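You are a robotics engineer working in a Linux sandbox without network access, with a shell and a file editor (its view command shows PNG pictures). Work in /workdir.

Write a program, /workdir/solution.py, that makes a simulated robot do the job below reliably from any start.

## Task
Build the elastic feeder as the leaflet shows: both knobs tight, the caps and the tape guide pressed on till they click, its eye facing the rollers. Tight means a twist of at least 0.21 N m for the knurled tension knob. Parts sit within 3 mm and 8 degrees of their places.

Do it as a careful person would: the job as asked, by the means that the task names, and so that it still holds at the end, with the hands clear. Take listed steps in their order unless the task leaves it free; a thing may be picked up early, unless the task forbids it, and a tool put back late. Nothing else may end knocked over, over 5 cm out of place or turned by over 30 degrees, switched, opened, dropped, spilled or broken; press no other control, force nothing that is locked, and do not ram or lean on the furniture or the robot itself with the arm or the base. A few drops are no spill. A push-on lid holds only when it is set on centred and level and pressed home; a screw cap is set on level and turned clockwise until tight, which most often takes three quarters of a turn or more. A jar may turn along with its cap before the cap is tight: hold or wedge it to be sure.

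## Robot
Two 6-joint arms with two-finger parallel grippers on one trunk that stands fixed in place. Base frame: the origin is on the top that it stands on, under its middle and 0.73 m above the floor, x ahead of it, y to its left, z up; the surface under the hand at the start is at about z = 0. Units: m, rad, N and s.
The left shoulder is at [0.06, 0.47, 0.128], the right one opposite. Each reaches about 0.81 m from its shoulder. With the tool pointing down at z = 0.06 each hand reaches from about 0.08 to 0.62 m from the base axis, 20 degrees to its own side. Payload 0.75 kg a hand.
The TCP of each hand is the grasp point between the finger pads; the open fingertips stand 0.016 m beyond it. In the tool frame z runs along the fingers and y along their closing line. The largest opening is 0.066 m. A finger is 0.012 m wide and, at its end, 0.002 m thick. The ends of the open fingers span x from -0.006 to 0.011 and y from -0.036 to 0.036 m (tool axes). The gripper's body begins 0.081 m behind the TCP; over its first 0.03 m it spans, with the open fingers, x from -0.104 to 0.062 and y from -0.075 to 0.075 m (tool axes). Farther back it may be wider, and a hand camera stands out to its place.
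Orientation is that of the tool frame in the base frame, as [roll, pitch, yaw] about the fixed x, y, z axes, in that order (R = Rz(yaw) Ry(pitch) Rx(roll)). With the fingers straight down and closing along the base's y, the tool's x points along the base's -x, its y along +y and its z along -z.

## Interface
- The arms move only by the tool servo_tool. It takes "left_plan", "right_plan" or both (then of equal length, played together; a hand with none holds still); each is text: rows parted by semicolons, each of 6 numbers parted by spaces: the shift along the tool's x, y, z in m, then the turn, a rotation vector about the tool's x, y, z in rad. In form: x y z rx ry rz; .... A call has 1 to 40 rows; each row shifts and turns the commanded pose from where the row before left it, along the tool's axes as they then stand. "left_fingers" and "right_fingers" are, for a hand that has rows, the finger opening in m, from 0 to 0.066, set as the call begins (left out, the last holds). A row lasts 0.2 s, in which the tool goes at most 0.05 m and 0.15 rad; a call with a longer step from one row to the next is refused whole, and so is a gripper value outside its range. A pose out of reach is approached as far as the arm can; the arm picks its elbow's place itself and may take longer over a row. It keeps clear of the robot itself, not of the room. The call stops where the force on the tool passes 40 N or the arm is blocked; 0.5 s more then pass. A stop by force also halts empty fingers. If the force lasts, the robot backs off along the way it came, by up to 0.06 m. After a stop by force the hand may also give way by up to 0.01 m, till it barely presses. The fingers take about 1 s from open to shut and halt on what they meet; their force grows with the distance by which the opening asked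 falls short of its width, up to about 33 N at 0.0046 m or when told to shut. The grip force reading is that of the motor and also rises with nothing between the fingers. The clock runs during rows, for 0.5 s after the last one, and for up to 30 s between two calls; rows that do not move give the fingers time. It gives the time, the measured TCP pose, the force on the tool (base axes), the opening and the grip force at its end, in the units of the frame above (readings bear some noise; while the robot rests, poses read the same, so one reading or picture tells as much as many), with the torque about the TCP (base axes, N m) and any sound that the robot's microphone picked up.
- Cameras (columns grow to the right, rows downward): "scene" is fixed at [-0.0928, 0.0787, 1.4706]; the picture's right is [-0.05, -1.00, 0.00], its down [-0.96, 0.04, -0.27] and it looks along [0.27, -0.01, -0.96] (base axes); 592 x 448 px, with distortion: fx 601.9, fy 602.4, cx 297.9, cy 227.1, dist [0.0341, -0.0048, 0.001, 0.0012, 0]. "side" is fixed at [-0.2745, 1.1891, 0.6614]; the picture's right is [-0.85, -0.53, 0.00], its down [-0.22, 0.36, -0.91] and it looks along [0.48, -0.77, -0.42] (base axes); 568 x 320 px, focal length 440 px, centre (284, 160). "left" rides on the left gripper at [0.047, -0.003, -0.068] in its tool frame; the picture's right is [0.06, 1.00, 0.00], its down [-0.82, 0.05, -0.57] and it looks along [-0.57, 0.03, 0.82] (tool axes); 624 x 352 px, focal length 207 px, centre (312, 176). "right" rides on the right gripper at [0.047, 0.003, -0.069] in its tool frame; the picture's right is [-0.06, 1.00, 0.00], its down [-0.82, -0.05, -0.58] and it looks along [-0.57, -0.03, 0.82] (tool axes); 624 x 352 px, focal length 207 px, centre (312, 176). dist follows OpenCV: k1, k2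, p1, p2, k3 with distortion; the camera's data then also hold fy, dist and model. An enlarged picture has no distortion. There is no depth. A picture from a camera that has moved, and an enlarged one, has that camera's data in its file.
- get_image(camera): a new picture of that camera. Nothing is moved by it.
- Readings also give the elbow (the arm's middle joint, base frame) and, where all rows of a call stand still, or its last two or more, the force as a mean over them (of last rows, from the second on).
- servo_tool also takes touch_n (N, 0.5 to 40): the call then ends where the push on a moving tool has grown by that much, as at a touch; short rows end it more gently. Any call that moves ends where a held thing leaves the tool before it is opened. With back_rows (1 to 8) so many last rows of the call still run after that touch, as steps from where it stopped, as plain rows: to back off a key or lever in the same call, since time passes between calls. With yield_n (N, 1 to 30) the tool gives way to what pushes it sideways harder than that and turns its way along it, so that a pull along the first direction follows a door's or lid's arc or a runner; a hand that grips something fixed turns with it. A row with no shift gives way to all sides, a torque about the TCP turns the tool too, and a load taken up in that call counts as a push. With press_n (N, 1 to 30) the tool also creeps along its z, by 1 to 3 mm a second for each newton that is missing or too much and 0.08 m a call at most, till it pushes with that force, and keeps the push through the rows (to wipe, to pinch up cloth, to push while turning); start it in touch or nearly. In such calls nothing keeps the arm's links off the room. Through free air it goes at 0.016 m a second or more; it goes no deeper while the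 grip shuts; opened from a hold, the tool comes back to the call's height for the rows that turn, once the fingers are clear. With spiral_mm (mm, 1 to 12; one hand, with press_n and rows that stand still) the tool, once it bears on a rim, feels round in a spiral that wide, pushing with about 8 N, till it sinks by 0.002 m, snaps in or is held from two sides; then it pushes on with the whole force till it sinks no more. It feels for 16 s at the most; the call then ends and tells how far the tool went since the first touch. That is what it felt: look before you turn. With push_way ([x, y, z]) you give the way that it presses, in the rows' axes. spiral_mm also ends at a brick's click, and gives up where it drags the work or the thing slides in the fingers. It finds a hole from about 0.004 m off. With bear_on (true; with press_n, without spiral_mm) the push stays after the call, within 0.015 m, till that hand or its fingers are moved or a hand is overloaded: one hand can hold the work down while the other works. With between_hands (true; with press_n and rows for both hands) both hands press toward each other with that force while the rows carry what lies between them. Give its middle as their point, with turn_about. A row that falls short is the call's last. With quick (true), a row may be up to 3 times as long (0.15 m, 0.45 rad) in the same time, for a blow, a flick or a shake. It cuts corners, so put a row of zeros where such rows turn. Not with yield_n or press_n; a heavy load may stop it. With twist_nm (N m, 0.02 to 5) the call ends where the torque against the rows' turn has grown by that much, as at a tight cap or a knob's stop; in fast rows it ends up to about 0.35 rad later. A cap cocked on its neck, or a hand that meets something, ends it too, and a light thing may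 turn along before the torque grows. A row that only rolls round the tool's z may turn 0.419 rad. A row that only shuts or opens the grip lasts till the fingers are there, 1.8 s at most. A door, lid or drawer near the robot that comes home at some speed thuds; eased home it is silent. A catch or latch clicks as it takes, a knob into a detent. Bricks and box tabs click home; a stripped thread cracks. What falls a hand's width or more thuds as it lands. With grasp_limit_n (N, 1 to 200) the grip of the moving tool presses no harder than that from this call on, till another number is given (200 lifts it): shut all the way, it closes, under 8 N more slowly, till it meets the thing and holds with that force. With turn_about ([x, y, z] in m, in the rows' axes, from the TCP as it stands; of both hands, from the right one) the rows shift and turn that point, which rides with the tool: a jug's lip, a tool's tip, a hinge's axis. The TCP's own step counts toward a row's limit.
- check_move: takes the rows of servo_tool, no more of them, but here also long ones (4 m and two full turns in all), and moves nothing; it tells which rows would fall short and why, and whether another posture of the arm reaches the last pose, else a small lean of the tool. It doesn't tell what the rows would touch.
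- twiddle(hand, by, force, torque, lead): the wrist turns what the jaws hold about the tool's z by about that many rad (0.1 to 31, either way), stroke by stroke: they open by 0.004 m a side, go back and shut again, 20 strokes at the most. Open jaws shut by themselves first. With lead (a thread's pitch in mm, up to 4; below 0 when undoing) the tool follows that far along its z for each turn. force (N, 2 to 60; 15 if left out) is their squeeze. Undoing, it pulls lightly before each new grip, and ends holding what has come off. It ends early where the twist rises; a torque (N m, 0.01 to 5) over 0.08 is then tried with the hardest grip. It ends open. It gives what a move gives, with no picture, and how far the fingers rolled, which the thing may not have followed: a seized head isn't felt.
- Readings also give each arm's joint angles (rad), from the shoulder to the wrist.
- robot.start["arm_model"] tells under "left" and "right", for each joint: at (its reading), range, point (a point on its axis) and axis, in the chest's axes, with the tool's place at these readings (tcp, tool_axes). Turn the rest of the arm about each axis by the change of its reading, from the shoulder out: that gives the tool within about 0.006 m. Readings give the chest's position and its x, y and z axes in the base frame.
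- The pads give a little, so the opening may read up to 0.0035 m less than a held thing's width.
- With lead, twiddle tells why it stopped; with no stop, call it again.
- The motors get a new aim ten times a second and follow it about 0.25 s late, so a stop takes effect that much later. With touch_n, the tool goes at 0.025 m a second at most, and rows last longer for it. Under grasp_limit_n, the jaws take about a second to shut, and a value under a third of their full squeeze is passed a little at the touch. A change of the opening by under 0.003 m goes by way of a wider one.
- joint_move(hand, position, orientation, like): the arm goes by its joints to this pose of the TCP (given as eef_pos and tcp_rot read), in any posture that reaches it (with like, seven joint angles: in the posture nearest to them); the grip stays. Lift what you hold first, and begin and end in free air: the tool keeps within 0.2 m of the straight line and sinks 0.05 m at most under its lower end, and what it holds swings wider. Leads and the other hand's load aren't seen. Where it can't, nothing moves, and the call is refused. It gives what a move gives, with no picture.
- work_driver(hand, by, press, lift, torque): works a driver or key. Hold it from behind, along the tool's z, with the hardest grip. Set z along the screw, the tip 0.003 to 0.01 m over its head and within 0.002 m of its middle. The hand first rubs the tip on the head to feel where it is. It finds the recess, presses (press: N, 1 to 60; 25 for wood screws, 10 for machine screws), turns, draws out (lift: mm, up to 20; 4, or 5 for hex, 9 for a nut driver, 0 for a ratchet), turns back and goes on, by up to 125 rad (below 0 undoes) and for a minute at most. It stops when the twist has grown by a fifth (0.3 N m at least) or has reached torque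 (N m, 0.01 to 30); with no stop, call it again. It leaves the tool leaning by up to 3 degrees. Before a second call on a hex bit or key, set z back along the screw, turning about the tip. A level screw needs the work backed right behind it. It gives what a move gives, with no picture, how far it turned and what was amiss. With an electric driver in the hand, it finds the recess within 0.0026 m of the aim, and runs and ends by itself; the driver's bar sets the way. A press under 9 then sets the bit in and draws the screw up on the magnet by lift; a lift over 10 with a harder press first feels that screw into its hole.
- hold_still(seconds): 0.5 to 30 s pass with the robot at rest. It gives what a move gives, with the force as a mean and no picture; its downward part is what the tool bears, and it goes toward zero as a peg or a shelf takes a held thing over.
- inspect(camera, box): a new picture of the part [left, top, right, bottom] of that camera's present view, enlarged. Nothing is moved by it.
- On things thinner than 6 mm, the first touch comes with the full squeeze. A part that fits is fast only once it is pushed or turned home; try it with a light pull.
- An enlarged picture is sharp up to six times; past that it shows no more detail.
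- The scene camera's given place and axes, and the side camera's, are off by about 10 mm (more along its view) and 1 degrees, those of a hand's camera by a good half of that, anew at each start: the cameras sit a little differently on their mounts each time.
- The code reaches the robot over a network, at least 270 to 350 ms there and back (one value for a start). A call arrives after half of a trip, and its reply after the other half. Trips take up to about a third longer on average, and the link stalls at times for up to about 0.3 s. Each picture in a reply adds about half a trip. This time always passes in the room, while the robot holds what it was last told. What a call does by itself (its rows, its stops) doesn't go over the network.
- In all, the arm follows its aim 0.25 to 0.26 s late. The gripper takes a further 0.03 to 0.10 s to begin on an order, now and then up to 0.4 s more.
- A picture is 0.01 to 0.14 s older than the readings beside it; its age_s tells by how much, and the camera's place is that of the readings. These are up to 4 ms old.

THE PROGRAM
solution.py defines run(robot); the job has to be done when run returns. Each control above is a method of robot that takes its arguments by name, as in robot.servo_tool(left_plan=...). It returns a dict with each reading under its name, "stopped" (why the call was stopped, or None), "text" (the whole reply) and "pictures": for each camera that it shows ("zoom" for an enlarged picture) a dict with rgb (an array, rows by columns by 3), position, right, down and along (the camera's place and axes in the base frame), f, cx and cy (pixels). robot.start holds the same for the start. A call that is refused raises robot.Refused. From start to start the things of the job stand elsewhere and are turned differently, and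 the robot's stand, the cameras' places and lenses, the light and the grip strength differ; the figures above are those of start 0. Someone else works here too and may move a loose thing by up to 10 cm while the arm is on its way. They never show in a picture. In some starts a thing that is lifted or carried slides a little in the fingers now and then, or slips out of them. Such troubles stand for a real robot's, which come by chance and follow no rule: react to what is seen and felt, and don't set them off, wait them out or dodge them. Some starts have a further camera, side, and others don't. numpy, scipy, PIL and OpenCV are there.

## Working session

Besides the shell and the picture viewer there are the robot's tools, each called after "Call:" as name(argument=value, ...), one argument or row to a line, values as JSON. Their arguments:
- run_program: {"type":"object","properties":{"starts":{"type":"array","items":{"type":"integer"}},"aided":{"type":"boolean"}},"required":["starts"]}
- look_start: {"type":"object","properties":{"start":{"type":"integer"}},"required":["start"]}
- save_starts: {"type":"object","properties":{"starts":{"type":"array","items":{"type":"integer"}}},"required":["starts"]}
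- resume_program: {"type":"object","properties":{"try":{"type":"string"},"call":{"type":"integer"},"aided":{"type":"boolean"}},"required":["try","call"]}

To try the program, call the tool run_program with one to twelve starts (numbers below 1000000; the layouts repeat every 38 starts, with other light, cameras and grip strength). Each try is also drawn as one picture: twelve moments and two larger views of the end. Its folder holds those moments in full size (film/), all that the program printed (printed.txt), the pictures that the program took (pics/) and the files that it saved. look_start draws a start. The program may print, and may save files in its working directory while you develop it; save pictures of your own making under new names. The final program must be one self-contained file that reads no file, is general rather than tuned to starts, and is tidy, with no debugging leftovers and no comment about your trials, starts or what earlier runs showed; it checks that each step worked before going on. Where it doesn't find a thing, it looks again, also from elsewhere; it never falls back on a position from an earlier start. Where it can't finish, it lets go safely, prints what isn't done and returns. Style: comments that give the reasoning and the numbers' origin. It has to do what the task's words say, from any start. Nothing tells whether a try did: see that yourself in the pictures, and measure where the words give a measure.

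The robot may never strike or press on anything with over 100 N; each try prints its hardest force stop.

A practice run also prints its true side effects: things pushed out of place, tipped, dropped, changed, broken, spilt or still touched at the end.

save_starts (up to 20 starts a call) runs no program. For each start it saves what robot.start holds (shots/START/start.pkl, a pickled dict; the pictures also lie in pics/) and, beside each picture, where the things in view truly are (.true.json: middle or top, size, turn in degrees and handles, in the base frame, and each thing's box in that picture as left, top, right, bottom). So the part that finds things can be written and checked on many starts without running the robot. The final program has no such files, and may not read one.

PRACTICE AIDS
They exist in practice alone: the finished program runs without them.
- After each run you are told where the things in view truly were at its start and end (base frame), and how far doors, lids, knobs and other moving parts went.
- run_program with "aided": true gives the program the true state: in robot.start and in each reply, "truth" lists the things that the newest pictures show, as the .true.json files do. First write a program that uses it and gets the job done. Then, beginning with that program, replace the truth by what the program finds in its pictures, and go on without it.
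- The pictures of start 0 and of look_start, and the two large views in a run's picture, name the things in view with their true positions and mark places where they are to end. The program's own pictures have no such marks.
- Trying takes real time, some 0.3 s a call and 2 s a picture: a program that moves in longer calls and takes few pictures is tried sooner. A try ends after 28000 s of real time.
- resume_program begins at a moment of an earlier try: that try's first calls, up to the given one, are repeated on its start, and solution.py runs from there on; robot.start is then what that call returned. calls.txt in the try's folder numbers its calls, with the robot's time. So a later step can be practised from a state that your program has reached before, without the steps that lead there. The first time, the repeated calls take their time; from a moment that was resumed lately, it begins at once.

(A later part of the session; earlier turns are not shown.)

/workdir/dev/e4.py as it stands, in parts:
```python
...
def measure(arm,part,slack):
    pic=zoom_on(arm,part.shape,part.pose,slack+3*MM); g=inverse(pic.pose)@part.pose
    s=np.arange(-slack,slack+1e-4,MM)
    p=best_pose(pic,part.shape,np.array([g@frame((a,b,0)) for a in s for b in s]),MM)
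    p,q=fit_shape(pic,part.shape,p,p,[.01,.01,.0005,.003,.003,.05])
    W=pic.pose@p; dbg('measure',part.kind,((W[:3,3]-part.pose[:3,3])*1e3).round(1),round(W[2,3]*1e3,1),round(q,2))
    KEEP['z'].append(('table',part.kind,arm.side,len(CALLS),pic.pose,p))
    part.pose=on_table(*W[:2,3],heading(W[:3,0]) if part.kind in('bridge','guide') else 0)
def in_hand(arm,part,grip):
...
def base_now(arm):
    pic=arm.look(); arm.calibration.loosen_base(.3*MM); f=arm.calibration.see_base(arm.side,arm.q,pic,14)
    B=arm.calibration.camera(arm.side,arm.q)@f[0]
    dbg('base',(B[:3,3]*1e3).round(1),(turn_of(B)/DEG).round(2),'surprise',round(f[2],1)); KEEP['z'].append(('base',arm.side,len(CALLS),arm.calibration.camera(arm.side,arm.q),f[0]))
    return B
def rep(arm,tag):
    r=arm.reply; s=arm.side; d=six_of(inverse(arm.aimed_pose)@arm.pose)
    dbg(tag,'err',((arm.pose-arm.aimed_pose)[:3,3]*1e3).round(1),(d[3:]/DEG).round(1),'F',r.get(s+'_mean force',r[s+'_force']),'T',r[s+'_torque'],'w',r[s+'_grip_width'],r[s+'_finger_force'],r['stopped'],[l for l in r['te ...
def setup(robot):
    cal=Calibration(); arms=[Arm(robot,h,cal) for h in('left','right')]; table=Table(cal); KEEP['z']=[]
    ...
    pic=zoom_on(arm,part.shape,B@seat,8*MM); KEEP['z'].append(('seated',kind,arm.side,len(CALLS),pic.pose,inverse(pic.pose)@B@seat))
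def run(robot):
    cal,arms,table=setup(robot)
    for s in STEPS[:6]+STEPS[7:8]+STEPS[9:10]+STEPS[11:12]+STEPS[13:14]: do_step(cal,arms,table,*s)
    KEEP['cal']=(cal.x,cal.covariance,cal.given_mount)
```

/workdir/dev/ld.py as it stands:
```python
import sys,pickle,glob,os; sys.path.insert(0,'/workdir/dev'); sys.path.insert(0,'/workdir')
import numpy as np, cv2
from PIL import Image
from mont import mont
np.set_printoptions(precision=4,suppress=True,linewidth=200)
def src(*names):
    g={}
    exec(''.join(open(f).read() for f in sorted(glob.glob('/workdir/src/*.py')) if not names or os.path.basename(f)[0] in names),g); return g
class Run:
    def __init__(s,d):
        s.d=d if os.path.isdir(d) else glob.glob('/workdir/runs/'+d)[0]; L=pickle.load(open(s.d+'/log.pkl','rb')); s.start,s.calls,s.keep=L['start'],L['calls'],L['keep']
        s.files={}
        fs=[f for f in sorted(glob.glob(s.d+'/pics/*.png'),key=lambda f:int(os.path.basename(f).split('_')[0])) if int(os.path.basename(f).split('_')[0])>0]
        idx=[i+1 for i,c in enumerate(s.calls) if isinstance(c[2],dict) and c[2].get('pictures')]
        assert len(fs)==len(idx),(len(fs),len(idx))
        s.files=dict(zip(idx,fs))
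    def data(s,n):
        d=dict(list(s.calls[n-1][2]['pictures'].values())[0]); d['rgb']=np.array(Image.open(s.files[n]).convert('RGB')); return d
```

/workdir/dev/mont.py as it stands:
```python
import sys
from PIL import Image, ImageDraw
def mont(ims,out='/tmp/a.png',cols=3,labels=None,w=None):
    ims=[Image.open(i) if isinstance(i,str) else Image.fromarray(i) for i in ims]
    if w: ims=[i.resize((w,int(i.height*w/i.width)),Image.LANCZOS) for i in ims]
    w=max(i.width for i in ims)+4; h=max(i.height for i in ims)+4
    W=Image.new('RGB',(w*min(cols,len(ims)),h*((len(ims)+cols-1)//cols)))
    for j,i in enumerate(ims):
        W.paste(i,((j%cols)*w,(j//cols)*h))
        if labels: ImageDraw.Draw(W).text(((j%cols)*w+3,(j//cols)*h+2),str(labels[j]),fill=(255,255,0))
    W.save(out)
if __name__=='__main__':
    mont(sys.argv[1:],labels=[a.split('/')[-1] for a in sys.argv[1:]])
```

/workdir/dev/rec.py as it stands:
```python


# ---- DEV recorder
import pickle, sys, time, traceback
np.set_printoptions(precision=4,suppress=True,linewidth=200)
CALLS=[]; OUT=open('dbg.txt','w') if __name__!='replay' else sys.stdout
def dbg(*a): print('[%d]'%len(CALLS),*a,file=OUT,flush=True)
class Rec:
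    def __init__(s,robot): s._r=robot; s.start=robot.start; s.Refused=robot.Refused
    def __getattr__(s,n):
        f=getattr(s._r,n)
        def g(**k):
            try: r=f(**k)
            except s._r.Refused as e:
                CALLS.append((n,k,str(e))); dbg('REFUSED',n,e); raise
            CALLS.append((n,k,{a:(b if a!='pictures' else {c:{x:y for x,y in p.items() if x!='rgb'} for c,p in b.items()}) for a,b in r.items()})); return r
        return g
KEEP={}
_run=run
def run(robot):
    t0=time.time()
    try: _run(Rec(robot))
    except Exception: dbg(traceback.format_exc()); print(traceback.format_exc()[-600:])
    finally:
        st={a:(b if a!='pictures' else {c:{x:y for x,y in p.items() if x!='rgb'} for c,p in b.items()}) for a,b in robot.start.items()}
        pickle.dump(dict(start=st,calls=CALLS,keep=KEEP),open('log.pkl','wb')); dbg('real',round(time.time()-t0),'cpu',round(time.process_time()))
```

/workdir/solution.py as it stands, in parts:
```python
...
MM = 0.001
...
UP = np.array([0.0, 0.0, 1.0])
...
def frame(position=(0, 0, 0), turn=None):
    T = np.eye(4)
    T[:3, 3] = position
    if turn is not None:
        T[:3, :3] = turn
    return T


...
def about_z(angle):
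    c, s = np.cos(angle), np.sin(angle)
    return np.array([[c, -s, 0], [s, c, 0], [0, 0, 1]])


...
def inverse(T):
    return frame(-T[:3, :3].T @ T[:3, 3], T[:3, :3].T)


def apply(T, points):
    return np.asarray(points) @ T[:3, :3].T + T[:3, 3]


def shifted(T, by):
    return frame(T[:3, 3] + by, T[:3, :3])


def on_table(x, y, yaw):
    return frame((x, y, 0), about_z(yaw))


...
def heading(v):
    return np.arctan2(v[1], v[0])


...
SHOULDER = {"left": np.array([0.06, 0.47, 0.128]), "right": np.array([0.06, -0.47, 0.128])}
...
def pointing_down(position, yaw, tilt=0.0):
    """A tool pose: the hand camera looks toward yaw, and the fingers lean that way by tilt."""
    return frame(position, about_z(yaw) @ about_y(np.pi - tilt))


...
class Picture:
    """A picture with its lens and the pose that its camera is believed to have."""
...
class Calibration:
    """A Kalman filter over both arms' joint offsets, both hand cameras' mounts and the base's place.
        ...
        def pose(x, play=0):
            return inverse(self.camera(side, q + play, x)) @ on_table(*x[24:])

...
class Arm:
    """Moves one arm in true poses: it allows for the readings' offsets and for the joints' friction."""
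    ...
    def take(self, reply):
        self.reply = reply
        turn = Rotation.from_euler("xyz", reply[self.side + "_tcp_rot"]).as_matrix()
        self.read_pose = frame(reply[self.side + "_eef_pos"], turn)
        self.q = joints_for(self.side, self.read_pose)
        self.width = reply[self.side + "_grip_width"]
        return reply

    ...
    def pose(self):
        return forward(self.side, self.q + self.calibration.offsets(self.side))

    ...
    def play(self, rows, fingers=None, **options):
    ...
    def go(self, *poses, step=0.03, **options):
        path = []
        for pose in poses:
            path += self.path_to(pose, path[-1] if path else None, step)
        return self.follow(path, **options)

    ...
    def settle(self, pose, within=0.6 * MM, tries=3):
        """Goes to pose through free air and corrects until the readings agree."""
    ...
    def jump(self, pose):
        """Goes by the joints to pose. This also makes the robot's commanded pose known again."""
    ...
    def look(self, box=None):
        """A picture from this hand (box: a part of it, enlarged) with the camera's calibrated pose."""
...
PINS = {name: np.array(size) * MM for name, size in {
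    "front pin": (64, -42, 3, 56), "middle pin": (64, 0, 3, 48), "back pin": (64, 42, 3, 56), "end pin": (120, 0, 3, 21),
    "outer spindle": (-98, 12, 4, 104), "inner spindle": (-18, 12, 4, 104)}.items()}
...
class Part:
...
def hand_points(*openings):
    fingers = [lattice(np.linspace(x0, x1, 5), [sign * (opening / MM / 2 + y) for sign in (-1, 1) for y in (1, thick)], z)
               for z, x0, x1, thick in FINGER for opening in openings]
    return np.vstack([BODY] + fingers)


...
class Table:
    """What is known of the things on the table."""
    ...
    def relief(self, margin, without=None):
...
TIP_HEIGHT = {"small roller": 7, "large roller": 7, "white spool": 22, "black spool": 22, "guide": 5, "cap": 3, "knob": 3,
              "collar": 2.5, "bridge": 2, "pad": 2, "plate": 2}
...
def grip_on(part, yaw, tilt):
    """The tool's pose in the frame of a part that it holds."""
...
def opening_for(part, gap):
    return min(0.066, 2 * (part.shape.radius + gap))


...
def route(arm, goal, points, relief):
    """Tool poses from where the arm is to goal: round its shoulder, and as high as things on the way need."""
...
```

View /workdir/runs/007_start0/film.png

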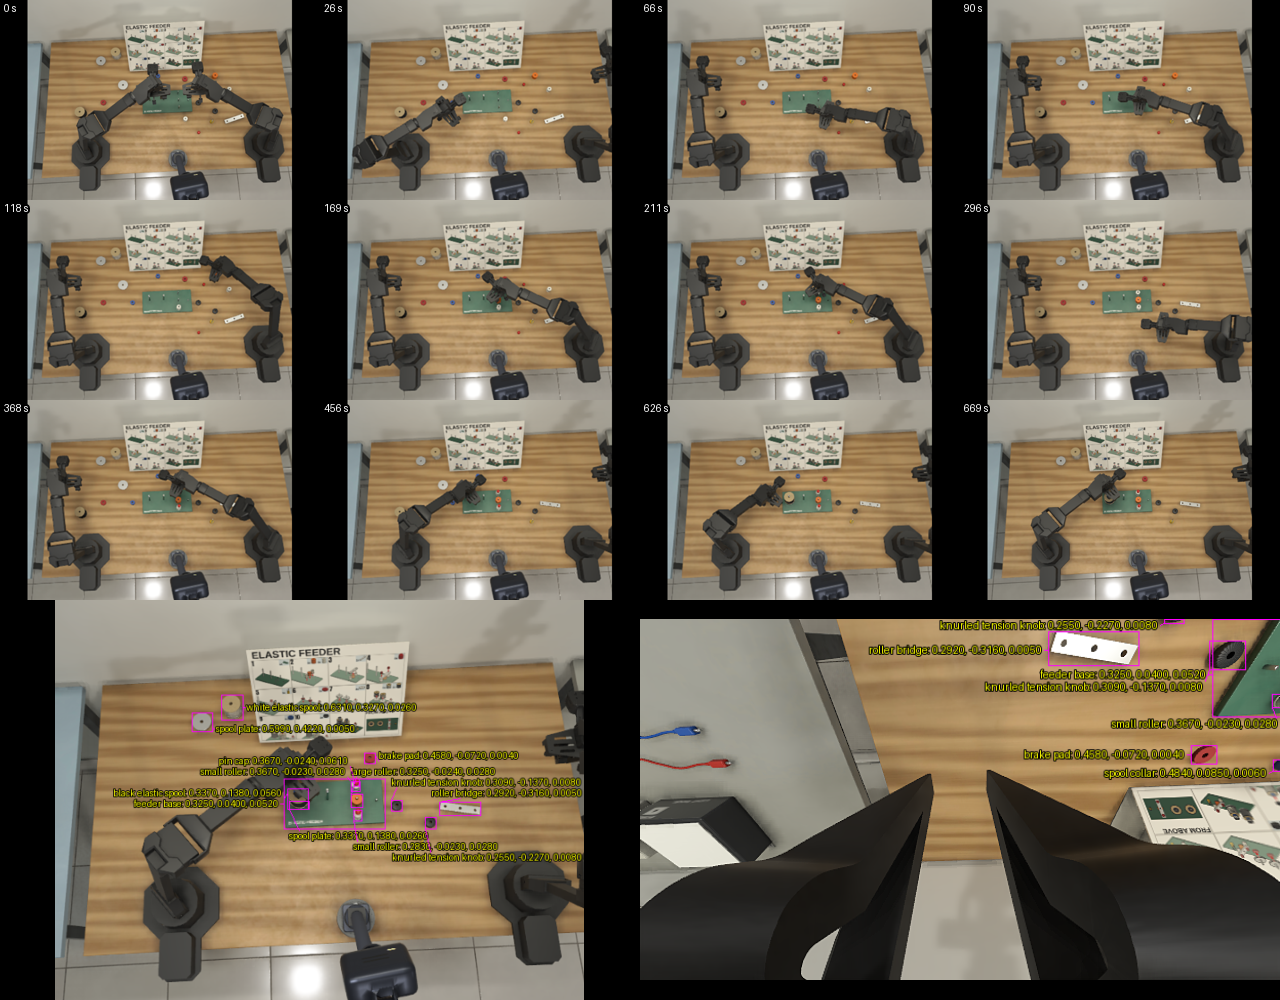

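```bash
cd /workdir && f=runs/007_start0/dbg.txt; cut -c1-170 $f | sed -n '112,120p;150,188p' | sed 's/ None \[\]//'
```

```text
[157] == bridge middle pin right 0.71 0.0 90.0 90.0
[158] hover err [-0.3  0.8  2.5] [ 0.3 -0.2  0. ] F [1.66, 1.81, -0.02] T [-0.02, 0.07, 0.01] w 0.0374 0.0
[159] measure bridge [ 3.  11.3  0. ] 0.0 0.0
[163] pre err [-0.8 -0.4 -1.4] [-0.2  0.2 -0.1] F [0.2, -0.7, -2.4] T [0.07, -0.04, 0.01] w 0.0374 0.0
[164] measure bridge [1.9 0.6 0. ] 0.0 0.0
[166] at err [-0.6 -0.1 -1.1] [-0.1  0.1  0.1] F [0.7, 1.7, 0.4] T [-0.03, 0.06, -0.04] w 0.0374 0.1
[167] shut err [-1.3 -1.2 -2.1] [-0.4 -0.1 -0. ] F [1.47, 1.87, -0.22] T [-0.06, 0.02, 0.03] w 0.0001 25.6
[168] in hand bridge [-1.92 -1.78 14.93] [3.23 0.11 0.95] [ 0.  -0.3 -0.6] 0.14
[169] lift err [-2.  -2.8 -4.2] [-0.8  0.5 -0. ] F [-0.3, -0.2, -2.5] T [0.04, -0.04, 0.02] w 0.0001 26.1
[207] == cap front pin right 2.01 0.0 80.0 160.0
[208] hover err [-0.8  1.7  1.2] [ 0.2 -0.2 -0. ] F [1.25, 3.35, -0.33] T [-0.08, 0.05, -0.03] w 0.032 0.0
[209] measure cap [-2.5  6.7 -0.7] -0.7 0.88
[211] pre err [-0.6  0.6 -0. ] [ 0.1 -0.4 -0.1] F [0.0, 0.9, 1.6] T [-0.07, 0.01, 0.02] w 0.032 0.0
[212] measure cap [ 0.1 -0.7 -0.7] -0.7 0.72
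[213] at err [-0.7  0.4  0.1] [-0.1 -0.3 -0.4] F [0.1, 1.2, 2.0] T [-0.05, -0.02, 0.01] w 0.032 0.0
[214] shut err [-0.7  0.1 -0.4] [-0.1 -0.3  0.1] F [0.14, 0.19, 5.39] T [0.02, 0.02, -0.03] w 0.0146 33.3
[215] in hand cap [ 0.65 -0.77 22.31] [ 1.36 -0.07 -3.73] [-0.2  0.2  0. ] 0.85
[216] lift err [-0.7 -2.  -3.8] [-0.1  0.4  0. ] F [-0.6, 0.6, -1.7] T [0.06, -0.06, 0.0] w 0.0146 32.9
[217] in hand cap [ 0.53 -0.8  22.51] [ 0.13  0.04 -0.2 ] [ 0. -0. -0.] 0.81
[218] over err [-2.7  0.6 -0.3] [-0.1 -0.2 -0.1] F [-2.19, -3.97, -1.26] T [0.09, -0.03, -0.04] w 0.0146 33.2
[219] in hand cap [ 0.56 -0.83 22.47] [-0.04  0.03  0.04] [-0. -0. -0.] 0.81
[220] base [318.7  36.6   0.2] [  0.01  -0.05 -89.89] surprise 1.0
[220] off [-0.59 -2.88 21.97]
[224] settled err [0.3 1.3 1.2] [-0.1 -0.5 -0. ] F [2.6, 5.0, 1.0] T [-0.11, 0.06, 0.01] w 0.0146 33.0
[225] in hand cap [ 0.6  -0.77 22.44] [-0.06 -0.09  0.02] [-0.1  0.1  0. ] 0.83
[226] base [318.6  36.6   0.1] [ -0.01  -0.04 -89.89] surprise 0.4
[226] off [-1.22  0.17 11.39]
[230] settled err [0.6 0.5 0.5] [ 0.1 -0.2  0.2] F [2.5, 4.4, -0.1] T [-0.06, 0.03, -0.01] w 0.0146 33.1
[231] in hand cap [ 0.62 -0.74 22.4 ] [-0.02 -0.    0.05] [ 0.1 -0.  -0. ] 0.83
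[232] base [318.5  36.6   0.2] [ -0.01  -0.03 -89.88] surprise 0.3
[232] off [-0.27  0.5   3.56]
[233] down 55 [ 0.1  0.  53.6] err [ 0.1 -0.  -1.4] [-0.1  0.2  0.2] F [0.44, 0.04, 0.88] T [0.09, -0.06, 0.01] w 0.0146 32.9
[234] down 51 [-0.  -0.5 50.5] err [-0.4  0.1 -0.5] [-0.1  0.4  0.2] F [0.02, -0.34, 1.14] T [-0.09, 0.05, -0.01] w 0.0146 33.3
[235] down 47 [-0.5  0.  47.8] err [0.1 0.6 0.8] [-0.   0.3  0.1] F [1.0, -0.61, 5.03] T [-0.14, 0.05, 0.01] w 0.0146 32.0
[236] down 43 [ 0.  -0.  46.8] err [-0.   0.1  3.8] [0.1 0.4 0.1] F [-0.45, -3.2, 14.8] T [-0.17, 0.1, 0.01] w 0.0146 33.2
[237] down 39 [-0.   0.1 46.7] err [0.1 0.1 7.7] [0.1 0.2 0.1] F [-2.58, -6.08, 18.13] T [-0.27, 0.11, -0.01] w 0.0146 32.5
[238] down 35 [-0.3  0.1 46.4] err [ 0.   0.2 11.4] [ 0.1 -0.1  0.1] F [-3.8, -8.2, 20.94] T [-0.3, 0.09, 0.0] w 0.0146 33.2
[239] down 31 [-0.6  0.3 46. ] err [ 0.1  0.4 15. ] [ 0.1 -0.7  0.1] F [-3.42, -7.87, 22.44] T [-0.28, 0.12, 0.0] w 0.0146 33.2
[240] down 27 [-1.4  0.6 44.5] err [ 0.3  1.1 17.5] [ 0.3 -1.1  0.2] F [-4.02, -8.63, 22.94] T [-0.23, 0.07, 0.06] w 0.0149 33.1
[241] down 23 [-2.2  0.8 43.3] err [ 0.6  1.7 20.3] [ 0.2 -1.4  0.1] F [-3.75, -8.73, 23.53] T [-0.28, 0.11, 0.03] w 0.0149 33.3
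[242] down 19 [-2.7  1.  42.2] err [ 0.7  2.2 23.2] [ 0.2 -1.6  0. ] F [-4.68, -10.14, 23.83] T [-0.29, 0.07, 0.0] w 0.0149 32.8
[243] down 15 [-3.8  1.8 39.9] err [ 1.4  3.1 24.9] [ 0.3 -2.1  0.1] F [-4.16, -8.65, 24.1] T [-0.3, 0.1, -0.02] w 0.0143 33.3
[244] down 11 [-4.8  1.5 38.1] err [ 1.1  4.  27.1] [ 0.3 -2.4  0. ] F [-3.88, -7.87, 25.2] T [-0.31, 0.07, -0.03] w 0.0143 33.3
[245] down 7 [-5.7  1.8 36.3] err [ 1.3  4.8 29.3] [ 0.3 -2.5  0.1] F [-3.83, -7.71, 25.63] T [-0.34, 0.1, 0.0] w 0.0143 32.9
[246] in hand cap [ 3.04 -0.35 14.65] [-2.67 -0.18  7.81] [0.8 1.  0. ] 0.56
[247] relax err [ 0.8  2.1 12.9] [ 0.1 -1.7  0.2] F [-0.4, -1.3, -0.9] T [0.09, -0.05, 0.0] w 0.014 32.6
[248] open err [ 1.2  2.8 15. ] [ 0.2 -1.8  0.2] F [-0.2, -0.71, -0.04] T [-0.08, 0.05, 0.02] w 0.0238 0.0
[250] base [318.8  36.6   0.2] [  0.02  -0.04 -89.88] surprise 0.5
```

```bash
cd /workdir && f=runs/007_start0/dbg.txt; grep -E "==|off|shut|measure" $f | sed -n '38,200p' | cut -c1-110 | sed 's/err.* w / w /; s/ None.*//' | paste - - | cut -c1-170; grep -E "down" $f | sed -n '/\[3[0-9][0-9]\]/p' | cut -c1-125 | awk 'NR%3==0'
```

```text
[251] == cap back pin right 2.01 0.0 40.0 150.0	[253] measure cap [-3.7 -3.1 -0.3] -0.3 0.65
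[256] measure cap [-0.4 -0.9 -0.6] -0.6 0.72	[258] shut  w 0.0146 32.7
[264] off [ 1.81  0.26 22.41]	[270] off [ 0.48 -0.88 11.15]
[276] off [-0.88  0.34  2.9 ]	[282] off [0.42 0.37 2.75]
[301] == pad outer spindle left 0.51 0.0 -10.0 40.0	[304] measure pad [-3.4  2.2 -0.4] -0.4 0.48
[307] measure pad [-1.1  0.4 -0.5] -0.5 0.53	[309] shut  w 0.0305 32.6 No
[315] off [ 0.36 -1.66 20.05]	[319] off [ 0.76 -0.72  9.64]
[322] off [0.16 0.06 2.74]	[342] == plate outer spindle left 0.01 0.0 -29.999999999999996 40.0
[344] measure plate [-1.9  2.2 -0.5] -0.5 0.37	[347] measure plate [-0.8 -0.1 -0.5] -0.5 0.35
[349] shut  w 0.0566 33.0 No	[355] off [-0.85 -0.59 20.3 ]
[361] off [ 0.39 -0.72  9.95]	[367] off [1.13 0.14 3.44]
[373] off [ 0.61 -1.39  2.49]	[393] == black spool outer spindle left 0.01 0.0 10.0 40.0
[395] measure black spool [-1.7  0.9 -0.9] -0.9 0.53	[400] measure black spool [-0.9 -0.1 -0.7] -0.7 0.4
[403] shut  w 0.0542 33.1	[409] off [ 1.17  0.52 24.09]
[415] off [0.27 0.07 9.42]	[421] off [0.84 0.39 4.29]
[424] off [0.58 0.52 3.24]	[446] == collar outer spindle left 0.51 0.0 -40.0 40.0
[448] measure collar [-3.2  2.4 -0.5] -0.5 0.59	[452] measure collar [-0.6  0.9 -0.9] -0.9 0.55
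[454] shut  w 0.0242 32.8	[460] off [ 1.57  1.43 23.63]
[466] off [ 0.9   0.09 10.32]	[472] off [1.11 0.62 4.21]
[478] off [ 0.34 -0.62  2.16]	
[325] down 95 [-0.5  0.4 94.7] err [ 0.4  0.5 -0.3] [-0.1 -0.1 -0.1] F [0.23, -0.42, 5.65] T [0.08, 0.07, -0.01] w 0.0304 32.
[328] down 67 [-0.8  0.1 67.2] err [0.1 0.8 0.2] [-0.  -0.  -0.1] F [-1.07, 1.01, 2.17] T [0.08, 0.1, 0.02] w 0.0307 32.8 Non
[331] down 31 [-1.1 -0.3 30.9] err [-0.3  1.1 -0.1] [0.  0.1 0.1] F [-1.85, 1.84, 2.53] T [0.07, 0.11, -0.01] w 0.0307 33.0 N
[334] down 11 [-1.  -0.5 11.2] err [-0.4  1.   0.2] [0.1 0.3 0.3] F [-2.95, 2.7, 3.83] T [0.15, 0.11, -0.02] w 0.0309 33.2 No
[376] down 103 [ -0.4   0.1 103. ] err [0.1 0.4 0. ] [-0.  -0.1 -0.2] F [0.66, -1.0, 1.08] T [0.05, 0.07, -0.01] w 0.0562 31.
[379] down 91 [-0.5 -0.4 92.3] err [-0.4  0.6  1.3] [-0.  -0.2 -0.1] F [0.6, -0.66, 1.06] T [0.04, 0.07, -0.04] w 0.0562 31.1
[382] down 55 [-0.4 -0.6 56.4] err [-0.6  0.4  1.4] [-0.  -0.1 -0.1] F [0.07, 1.16, 1.37] T [0.11, 0.09, -0.03] w 0.0562 30.3
[385] down 19 [-0.9 -0.6 19.6] err [-0.6  0.8  0.5] [-0.2  0.2  0. ] F [-1.78, 2.44, 2.33] T [0.13, 0.11, 0.02] w 0.0562 30.9
```

```bash
cd /workdir/dev && cat > /tmp/m.py <<'E'
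import sys; sys.path.insert(0,'/workdir/dev')
from ld import *
r=Run('007_start0')
print(r.calls[236][2]['text']); print(list(r.calls[236][2]))
import collections
c=collections.Counter()
for i,k in enumerate(r.calls):
    if isinstance(k[2],dict):
        for key in k[2]: c[key]+=1
        if any(('sound' in a or 'heard' in a) for a in k[2]): print(i+1,{a:b for a,b in k[2].items() if 'sound' in a or 'heard' in a})
print(c)
z=[k for k in r.keep['z'] if k[0]=='seated']
mont([r.files[k[3]] for k in z]+[r.files[246]],cols=4,w=400)
E
python /tmp/m.py; cat ../runs/007_start0/printed.txt | head; grep -E "down" ../runs/007_start0/dbg.txt | sed -n '/\[2[89][0-9]\]/p' | cut -c1-125
```

```text
time: 330.6
left_eef_pos: [0.3357, 0.4967, 0.2853]
left_tcp_rot: [-3.126, 0.038, -3.142]
left_force: [0.5, -0.1, 0.2]
left_mean force: [0.11, -0.13, -0.24]
left_torque: [0.02, 0.01, -0.02]
left_grip_width: 0.0661
left_finger_force: 0.1
left_joint angles: [-0.112, -0.279, 0.0, 1.676, 0.021, 1.71, -0.11]
left_elbow: [0.0337, 0.4679, 0.4338]
right_eef_pos: [0.277, -0.0194, 0.0784]
right_tcp_rot: [3.065, 0.038, -2.009]
right_force: [-3.2, -6.5, 17.6]
right_mean force: [-2.58, -6.08, 18.13]
right_torque: [-0.27, 0.11, -0.01]
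right_grip_width: 0.0146
right_finger_force: 32.5
right_joint angles: [1.091, 0.532, 0.0, 1.304, 0.082, 1.272, -0.066]
right_elbow: [0.1536, -0.293, 0.3566]
right joints allow a turn about the tool's z of: [3.142, -2.967]
chest position: [0.0, -0.0001, 0.128]
chest axes: [[1.0, 0.0, 0.0002], [0.0, 1.0, 0.0], [-0.0002, 0.0, 1.0]]
['stopped', 'text', 'time', 'left_eef_pos', 'left_tcp_rot', 'left_force', 'left_mean force', 'left_torque', 'left_grip_width', 'left_finger_force', 'left_joint angles', 'left_elbow', 'right_eef_pos', 'right_tcp_rot', 'right_force', 'right_mean force', 'right_torque', 'right_grip_width', 'right_finger_force', 'right_joint angles', 'right_elbow', "right joints allow a turn about the tool's z of", 'chest position', 'chest axes', 'truth', 'pictures']
236 {'heard': 'snap'}
247 {'heard': 'pop'}
287 {'heard': 'snap'}
Counter({'stopped': 494, 'text': 494, 'truth': 494, 'pictures': 494, 'time': 342, 'left_eef_pos': 342, 'left_tcp_rot': 342, 'left_force': 342, 'left_torque': 342, 'left_grip_width': 342, 'left_finger_force': 342, 'left_joint angles': 342, 'left_elbow': 342, 'right_eef_pos': 342, 'right_tcp_rot': 342, 'right_force': 342, 'right_torque': 342, 'right_grip_width': 342, 'right_finger_force': 342, 'right_joint angles': 342, 'right_elbow': 342, 'chest position': 342, 'chest axes': 342, "right joints allow a turn about the tool's z of": 197, 'left_mean force': 144, 'right_mean force': 144, "left joints allow a turn about the tool's z of": 139, 'taken': 56, '5.77 times; it has an f, cx and cy of its own': 7, '3.63 times; it has an f, cx and cy of its own': 6, '5.83 times; it has an f, cx and cy of its own': 6, '3.79 times; it has an f, cx and cy of its own': 6, '2.12 times; it has an f, cx and cy of its own': 5, '3.52 times; it has an f, cx and cy of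 its own': 4, '1.67 times; it has an f, cx and cy of its own': 4, '3.67 times; it has an f, cx and cy of its own': 3, '3.22 times; it has an f, cx and cy of its own': 3, 'heard': 3, '3.83 times; it has an f, cx and cy of its own': 2, '3.43 times; it has an f, cx and cy of its own': 2, '3.39 times; it has an f, cx and cy of its own': 2, '3.23 times; it has an f, cx and cy of its own': 2, '5.47 times; it has an f, cx and cy of its own': 2, '1.34 times; it has an f, cx and cy of its own': 2, '4.63 times; it has an f, cx and cy of its own': 2, '3.35 times; it has an f, cx and cy of its own': 2, '4.14 times; it has an f, cx and cy of its own': 1, '3.65 times; it has an f, cx and cy of its own': 1, '5.43 times; it has an f, cx and cy of its own': 1, '3.59 times; it has an f, cx and cy of its own': 1, '3.00 times; it has an f, cx and cy of its own': 1, '3.20 times; it has an f, cx and cy of its own': 1, '4.62 times; it has an f, cx and cy of its own': 1, '4.16 times; it has an f, cx and cy of its own': 1, '1.49 times; it has an f, cx and cy of its own': 1, '1.38 times; it has an f, cx and cy of its own': 1, '1.30 times; it has an f, cx and cy of its own': 1, '1.35 times; it has an f, cx and cy of its own': 1, '1.41 times; it has an f, cx and cy of its own': 1, '1.46 times; it has an f, cx and cy of its own': 1, '1.51 times; it has an f, cx and cy of its own': 1, '1.85 times; it has an f, cx and cy of its own': 1, '5.50 times; it has an f, cx and cy of its own': 1, '5.57 times; it has an f, cx and cy of its own': 1, '6.00 times; it has an f, cx and cy of its own': 1, '3.06 times; it has an f, cx and cy of its own': 1, '3.30 times; it has an f, cx and cy of its own': 1, '3.51 times; it has an f, cx and cy of its own': 1, '5.97 times; it has an f, cx and cy of its own': 1, '2.14 times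; it has an f, cx and cy of its own': 1, '2.13 times; it has an f, cx and cy of its own': 1, '2.00 times; it has an f, cx and cy of its own': 1, '2.08 times; it has an f, cx and cy of its own': 1, '3.75 times; it has an f, cx and cy of its own': 1, '2.32 times; it has an f, cx and cy of its own': 1, '2.19 times; it has an f, cx and cy of its own': 1, '1.59 times; it has an f, cx and cy of its own': 1, '1.63 times; it has an f, cx and cy of its own': 1, '1.66 times; it has an f, cx and cy of its own': 1, '3.74 times; it has an f, cx and cy of its own': 1, '3.55 times; it has an f, cx and cy of its own': 1, '4.69 times; it has an f, cx and cy of its own': 1})
[283] down 55 [-0.4  1.2 55. ] err [1.1 0.3 0. ] [-0.1 -0.3 -0. ] F [1.19, 1.15, 1.08] T [-0.04, 0.07, 0.0] w 0.0146 32.8 Non
[284] down 51 [ 0.  1. 51.] err [ 1.  -0.1 -0. ] [-0.1 -0.2 -0. ] F [0.34, 1.02, 1.6] T [-0.05, 0.07, -0.01] w 0.0146 32.8 No
[285] down 47 [ 0.1  0.7 47.3] err [ 0.7 -0.2  0.3] [-0.2 -0.3 -0.1] F [0.24, 1.11, 5.53] T [0.02, -0.04, 0.0] w 0.0146 33.1 
[286] down 43 [ 0.4  0.5 47.3] err [ 0.5 -0.5  4.3] [-0.1 -0.1 -0.1] F [-1.51, -2.12, 6.85] T [-0.09, 0.07, 0.0] w 0.0146 32.
[287] down 39 [-0.1  0.6 46.6] err [0.6 0.  7.6] [-0.1 -0.2 -0.1] F [-3.46, -3.11, 10.32] T [-0.12, 0.02, 0.04] w 0.0146 33.0
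[288] down 35 [-0.1  0.5 46.3] err [ 0.5 -0.1 11.3] [-0.1 -0.4 -0.1] F [-2.72, -3.77, 19.39] T [-0.21, 0.12, -0.01] w 0.0146 
[289] down 31 [-0.3  0.6 46. ] err [ 0.6  0.1 15. ] [-0.1 -0.5 -0.2] F [-5.26, -6.86, 20.85] T [-0.26, 0.11, 0.05] w 0.0146 3
[290] down 27 [-0.6  0.4 45.3] err [ 0.3  0.3 18.3] [-0.1 -0.7 -0.3] F [-5.82, -8.15, 23.99] T [-0.27, 0.14, 0.01] w 0.0146 3
[291] down 23 [-2.5  1.4 42. ] err [ 1.2  1.9 19. ] [-0.2 -1.4 -0.2] F [-5.19, -6.85, 23.89] T [-0.24, 0.09, 0.04] w 0.0152 3
[292] down 19 [-2.9  2.1 40.6] err [ 1.8  2.2 21.6] [-0.1 -1.7 -0.2] F [-3.75, -5.89, 24.44] T [-0.24, 0.07, 0.03] w 0.0147 3
[293] down 15 [-4.1  2.4 38.1] err [ 2.   3.3 23.1] [-0.1 -2.1 -0.2] F [-3.38, -4.44, 25.15] T [-0.28, 0.17, 0.05] w 0.014 33
[294] down 11 [-4.8  2.8 36.4] err [ 2.3  3.9 25.3] [-0.1 -2.4 -0.2] F [-2.97, -4.01, 25.71] T [-0.26, 0.12, 0.03] w 0.014 32
[295] down 7 [-4.7  2.9 35.3] err [ 2.4  3.8 28.2] [-0.1 -2.5 -0.2] F [-4.49, -5.92, 25.07] T [-0.26, 0.11, 0.05] w 0.014 33.
```

View /tmp/a.png

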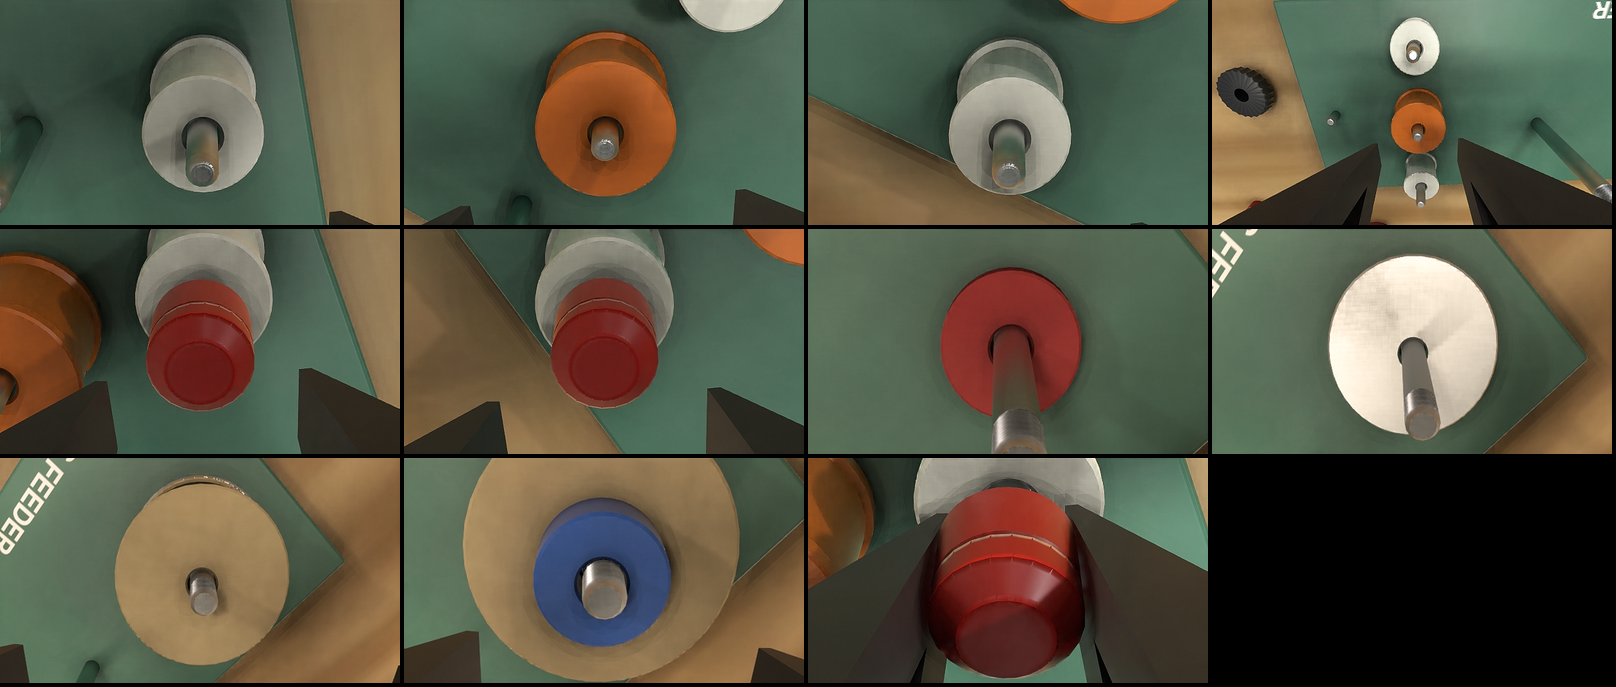

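```bash
cd /workdir
python - <<'E'
s=open('/workdir/dev/e4.py').read()
s=s[:s.index('def run(robot)')]
s+='''
def grab(arm,table,part,y0,tilt):
    grip=grip_on(part,y0,tilt); over=part.shape.height-TIP_HEIGHT[part.kind]*MM; w=opening_for(part,8*MM); arm.trim[:]=0
    arm.go(*route(arm,shifted(part.pose@grip,UP*(over+.035)),hand_points(w),table.relief(.015)),fingers=w,rest=1)
    measure(arm,part,12*MM); part.pose[2,3]=-4.5*MM
    arm.settle(shifted(part.pose@grip,UP*(over+.006)),1*MM); measure(arm,part,3*MM); part.pose[2,3]=-4.5*MM
    arm.settle(part.pose@grip,1*MM,1); arm.play([np.zeros(6)]*5,fingers=0); rep(arm,'shut')
    grip=inverse(part.pose)@arm.pose
    arm.go(shifted(arm.aimed_pose,UP*.03),step=.015); return in_hand(arm,part,grip)
def run(robot):
    import pickle
    L=pickle.load(open('/workdir/runs/007_start0/log.pkl','rb')); KEEP['z']=[]
    cal=Calibration(); st=L['start']
    for h in('left','right'): st['pictures'][h]['rgb']=np.zeros((352,624,3))
    r=robot.hold_still(seconds=.5); robot.start=dict(r,pictures=st['pictures'])
    arms=[Arm(robot,h,cal) for h in('left','right')]; cal.x,cal.covariance,cal.given_mount=L['keep']['cal']; table=Table(cal); table.leaflet=on_table(.66,0.02,0)
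    for a in arms: a.lens=Picture(st['pictures'][a.side]); a.park=pointing_down([.33,.5*np.sign(SHOULDER[a.side][1]),.28],0)
    l,r=arms; l.jump(shifted(l.pose,UP*.06)); l.jump(l.park); r.jump(r.park)
    part=Part('knob',on_table(.309-.007,-.137-.003,0)); part.pose[2,3]=-4.5*MM
    grip=grab(r,table,part,1.,0); part.pose=frame((.19,.03,-4.5*MM))
    r.go(*route(r,shifted(part.pose@grip,UP*.02),hand_points(.04),table.relief(.03)),part.pose@grip,rest=1); r.play([np.zeros(6)]*4,fingers=.046)
    r.go(*route(r,r.park,hand_points(.05),table.relief(.02)))
    arm=l; y0=-1.27; grip=grab(l,table,part,y0,0)
    x,y,_,top=PINS['outer spindle']; spin=frame(turn=about_z(np.pi/2+.4)); goal=lambda B,h: B@frame([x,y,h])@spin@grip
    arm.go(shifted(arm.aimed_pose,UP*.1),goal(cal.base,top+.02),rest=1)
    for gap in (8,1,1,1):
        grip=in_hand(arm,part,grip); B=base_now(arm)
        e=apply(inverse(B),(arm.pose@inverse(grip))[:3,3])-[x,y,top]; dbg('off',(e*1e3).round(2))
        if np.hypot(*e[:2])<.6*MM and e[2]<4*MM: break
        arm.settle(goal(B,top+gap*MM))
    h=top+1*MM
    while h>.085:
        h-=3*MM; arm.go(goal(B,h),step=.006,rest=2); at=apply(inverse(B),(arm.pose@inverse(grip))[:3,3]); rep(arm,'down %.0f %s'%(h*1e3,((at-[x,y,0])*1e3).round(1)))
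        if at[2]-h>3*MM: break
    grip=in_hand(arm,part,grip)
    KEEP['st']=dict(n=len(CALLS),cal=(cal.x.copy(),cal.covariance.copy(),cal.given_mount),arm={k:np.copy(getattr(arm,k)) for k in('command','aim','direction','trim')},B=B,grip=grip)
    for k in range(8):
        t=arm.take(robot.twiddle(hand='left',by=3.14,force=15,torque=.25,lead=1.25))
        dbg('twiddle',(apply(inverse(B),arm.pose[:3,3])*1e3).round(1),arm.q[5].round(3),{a:b for a,b in t.items() if not a.startswith(('left_','right','chest','truth','text','pict'))},t['left_torque'])
        KEEP.setdefault('tw',[]).append(t['text'])
        arm.look([240,40,400,130])
        if t['stopped'] or 'twist' in t['text']: break
'''
open('/workdir/dev/e5.py','w').write(s.replace("r['stopped'],[l for l in r['text'].split('\\n') if 'sound' in l or 'click' in l]","r['stopped'] or '',r.get('heard','')"))
E
cat src/*.py dev/e5.py dev/rec.py > solution.py && python -c "import solution"; tail -3 runs/007_start0/calls.txt | cut -c1-200
```

```text
492 667.9 s servo_tool
493 668.2 s get_image
494 668.7 s inspect
```

Call:
resume_program(
  try="runs/007_start0",
  call=494,
)

```text
start 0: the program ran to its end; ended at 893 s after 64 calls; force stops 0; side effects: none; picture: runs/008_start0/film.png
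truly, at the start (base frame, m): feeder base middle [0.325, 0.04, 0.052], turned -90.0 degrees; brake pad middle [0.458, -0.072, 0.004], turned 61.0 degrees; spool plate middle [0.439, 0.291, 0.005], turned 11.0 degrees; black elastic spool middle [0.28, 0.525, 0.026], turned -174.0 degrees; spool collar middle [0.484, 0.085, 0.006], turned -25.0 degrees; brake pad middle [0.339, 0.405, 0.004], turned 49.0 degrees; spool plate middle [0.599, 0.422, 0.005], turned -106.0 degrees; white elastic spool middle [0.631, 0.327, 0.026], turned -9.0 degrees; spool collar middle [0.329, 0.237, 0.006], turned -53.0 degrees; small roller middle [0.217, -0.057, 0.015], turned -146.0 degrees; large roller middle [0.464, -0.245, 0.015], turned -86.0 degrees; small roller middle [0.377, -0.317, 0.015], turned -4.0 degrees; roller bridge middle [0.208, -0.329, 0.005], turned 16.0 degrees; knurled tension knob middle [0.255, -0.227, 0.008], turned -74.0 degrees; knurled tension knob middle [0.309, -0.137, 0.008], turned -93.0 degrees; pin cap middle [0.418, -0.178, 0.009], turned 156.0 degrees
truly, at the end (base frame, m): feeder base middle [0.325, 0.04, 0.052], turned -90.0 degrees; brake pad middle [0.458, -0.072, 0.004], turned 61.0 degrees; spool plate middle [0.337, 0.138, 0.026], turned -17.0 degrees; black elastic spool middle [0.336, 0.139, 0.056], turned 123.0 degrees; spool collar middle [0.484, 0.085, 0.006], turned -25.0 degrees; brake pad middle [0.337, 0.138, 0.017], turned 7.0 degrees; spool plate middle [0.599, 0.422, 0.005], turned -106.0 degrees; white elastic spool middle [0.631, 0.327, 0.026], turned -9.0 degrees; spool collar middle [0.337, 0.138, 0.088], turned 101.0 degrees; small roller middle [0.283, -0.023, 0.028], turned -141.0 degrees; large roller middle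 [0.325, -0.023, 0.028], turned -105.0 degrees; small roller middle [0.368, -0.023, 0.028], turned -4.0 degrees; roller bridge middle [0.292, -0.316, 0.005], turned -11.0 degrees; knurled tension knob middle [0.255, -0.227, 0.008], turned -74.0 degrees; knurled tension knob middle [0.337, 0.138, 0.104], turned -60.0 degrees; pin cap middle [0.367, -0.024, 0.061], turned 174.0 degrees
```

```bash
cd /workdir && cut -c1-330 runs/008_start0/dbg.txt | tail -22; cat > /tmp/m.py <<'E'
import sys; sys.path.insert(0,'/workdir/dev')
import pickle
L=pickle.load(open('/workdir/runs/008_start0/log.pkl','rb'))
for t in L['keep']['tw'][:1]+L['keep']['tw'][-1:]: print([l for l in t.split('\n') if not l.startswith(('left_','right','chest'))])
E
python /tmp/m.py; ls runs/008_start0/pics | tail; tail -20 runs/008_start0/calls.txt | paste - - - -
```

```text
[33] base [317.9  38.   -0.1] [ -0.    -0.01 -89.94] surprise 0.1
[33] off [-0.24 -2.26 22.35]
[36] in hand knob [ 2.54  0.32 18.23] [ 0.05 -0.04  0.11] [ 0.  -0.5  0. ] 0.65
[37] base [317.7  38.1   0.2] [ -0.01  -0.01 -89.96] surprise 0.2
[37] off [ 0.29 -0.34  7.67]
[42] in hand knob [ 2.74  0.32 18.11] [-0.14 -0.04  0.11] [-0.1 -0.2  0. ] 0.66
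[43] base [317.3  38.2   0.1] [ -0.02   0.03 -89.98] surprise 0.5
[43] off [-0.04  0.28 -0.51]
[44] down 102 [ -0.5   0.5 100.1] err [ 0.4  0.4 -1.9] [-0.4  0.  -0.2] F [0.19, -0.04, 1.25] T [0.04, -0.02, 0.0] w 0.0284 32.6  
[45] down 99 [-1.2 -0.3 96.2] err [-0.4  1.1 -2.8] [-0.4  0.3 -0.2] F [-0.52, 0.87, 5.18] T [0.1, 0.2, -0.06] w 0.0284 33.0  
[46] down 96 [-1.2 -0.3 96.2] err [-0.4  1.1  0.2] [-0.4  0.2 -0.2] F [-1.27, 1.65, 14.72] T [0.2, 0.18, 0.0] w 0.0284 32.9  
[47] down 93 [-1.1 -0.3 96.1] err [-0.4  1.1  3.1] [-0.4 -0.1 -0.2] F [-2.4, 2.98, 17.16] T [0.24, 0.18, -0.03] w 0.0284 33.1  
[48] in hand knob [ 2.83  0.34 18.2 ] [ 0.43  0.   -0.16] [ 0.1 -1.6 -0. ] 0.69
[49] twiddle [-97.9  12.8 106.7] -0.039 {'stopped': None, 'time': 758.6, 'fingers rolled': 3.142, 'strokes': 3} [0.02, 0.08, 0.02]
[51] twiddle [-96.9  12.4 106.1] -0.044 {'stopped': None, 'time': 778.0, 'fingers rolled': 3.142, 'strokes': 3} [-0.08, -0.07, 0.02]
[53] twiddle [-98.5  11.1 101.6] -0.046 {'stopped': None, 'time': 797.1, 'fingers rolled': 3.142, 'strokes': 3} [0.09, 0.03, 0.01]
[55] twiddle [-98.9  11.7  98.7] -0.057 {'stopped': None, 'time': 815.8, 'fingers rolled': 3.142, 'strokes': 3} [-0.06, -0.05, -0.02]
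[57] twiddle [-98.5  11.7  97.9] -0.073 {'stopped': None, 'time': 835.7, 'fingers rolled': 3.142, 'strokes': 3} [0.08, 0.06, 0.01]
[59] twiddle [-99.1  12.7  97. ] -0.086 {'stopped': None, 'time': 854.7, 'fingers rolled': 3.142, 'strokes': 3} [-0.09, -0.02, 0.03]
[61] twiddle [-98.8  11.7  97.3] -0.103 {'stopped': None, 'time': 873.7, 'fingers rolled': 3.142, 'strokes': 3} [0.08, 0.05, 0.01]
[63] twiddle [-98.6  12.4  98.4] -0.114 {'stopped': None, 'time': 892.7, 'fingers rolled': 3.142, 'strokes': 3} [0.01, -0.02, 0.01]
[64] real 374 cpu 7
['time: 758.6', 'fingers rolled: 3.142', 'strokes: 3']
['time: 892.7', 'fingers rolled: 3.142', 'strokes: 3']
604_zoom.json
604_zoom.png
606_zoom.json
606_zoom.png
608_zoom.json
608_zoom.png
611_zoom.json
611_zoom.png
613_zoom.json
613_zoom.png
539 736.3 s servo_tool	540 737.8 s servo_tool	541 739.2 s servo_tool	542 739.6 s inspect
543 758.6 s twiddle	544 759.0 s inspect	545 778.0 s twiddle	546 778.3 s inspect
547 797.1 s twiddle	548 797.5 s inspect	549 815.8 s twiddle	550 816.1 s inspect
551 835.7 s twiddle	552 836.0 s inspect	553 854.7 s twiddle	554 855.1 s inspect
555 873.7 s twiddle	556 874.1 s inspect	557 892.7 s twiddle	558 893.0 s inspect
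```

```bash
cd /workdir && python - <<'E'
s=open('/workdir/dev/e5.py').read()
s=s[:s.index('def run(robot)')]
s+='''
def run(robot):
    import pickle
    L=pickle.load(open('/workdir/runs/007_start0/log.pkl','rb')); KEEP['z']=[]; S=pickle.load(open('/workdir/runs/008_start0/log.pkl','rb'))['keep']['st']
    cal=Calibration(); st=L['start']
    for h in('left','right'): st['pictures'][h]['rgb']=np.zeros((352,624,3))
    r=robot.hold_still(seconds=.5); robot.start=dict(r,pictures=st['pictures'])
    arm=Arm(robot,'left',cal); cal.x,cal.covariance,cal.given_mount=S['cal']; arm.lens=Picture(st['pictures']['left'])
    arm.play([np.zeros(6)]*4+[np.r_[0,0,-.02,0,0,0]]*3,fingers=.044)
    x,y=PINS['outer spindle'][:2]; c=apply(cal.base,[x,y,0]); hd=heading(c-SHOULDER['left'])
    P=lambda B,h,a: pointing_down(apply(B,[x,y,h]),hd+a)
    arm.jump(P(cal.base,.15,0)); arm.go(P(cal.base,.135,0),rest=1); B=base_now(arm)
    arm.settle(P(B,.112,0)); arm.go(P(B,.112,2.5),rest=1); rep(arm,'ready')
    def truth():
        t=robot.get_image(camera='left')['truth']; return [(a['yaw'],a['centre'][2]) for a in t if ('knob' in a['name'] or 'collar' in a['name']) and a['centre'][2]>.05]
    def roll(a,step=.4): n=int(abs(a)/step)+1; return [np.r_[0,0,0,0,0,a/n]]*n
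    tight=0
    for k in range(4):
        arm.play([np.zeros(6)]*4,fingers=0); rep(arm,'shut'); q0=arm.q[5]; tot=0
        for j in range(10):
            a=.5; tot+=a
            r=arm.play(roll(a,.1)+[np.zeros(6)]*2)
            lag=q0+tot-arm.q[5]; dbg(k,j,'lag %.4f'%lag,r['left_torque'],r['left_mean force'],r['left_grip_width'],r.get('heard',''),truth(),(apply(inverse(B),arm.pose[:3,3])*1e3).round(1))
            if abs(r['left_torque'][2])>.25: tight+=1
            if tight>=3: return
        arm.play([np.zeros(6)]*3+roll(-tot),fingers=.044); rep(arm,'back')
'''
open('/workdir/dev/e6.py','w').write(s)
E
cat src/*.py dev/e6.py dev/rec.py > solution.py && python -c "import solution"
```

```text
(no output)
```

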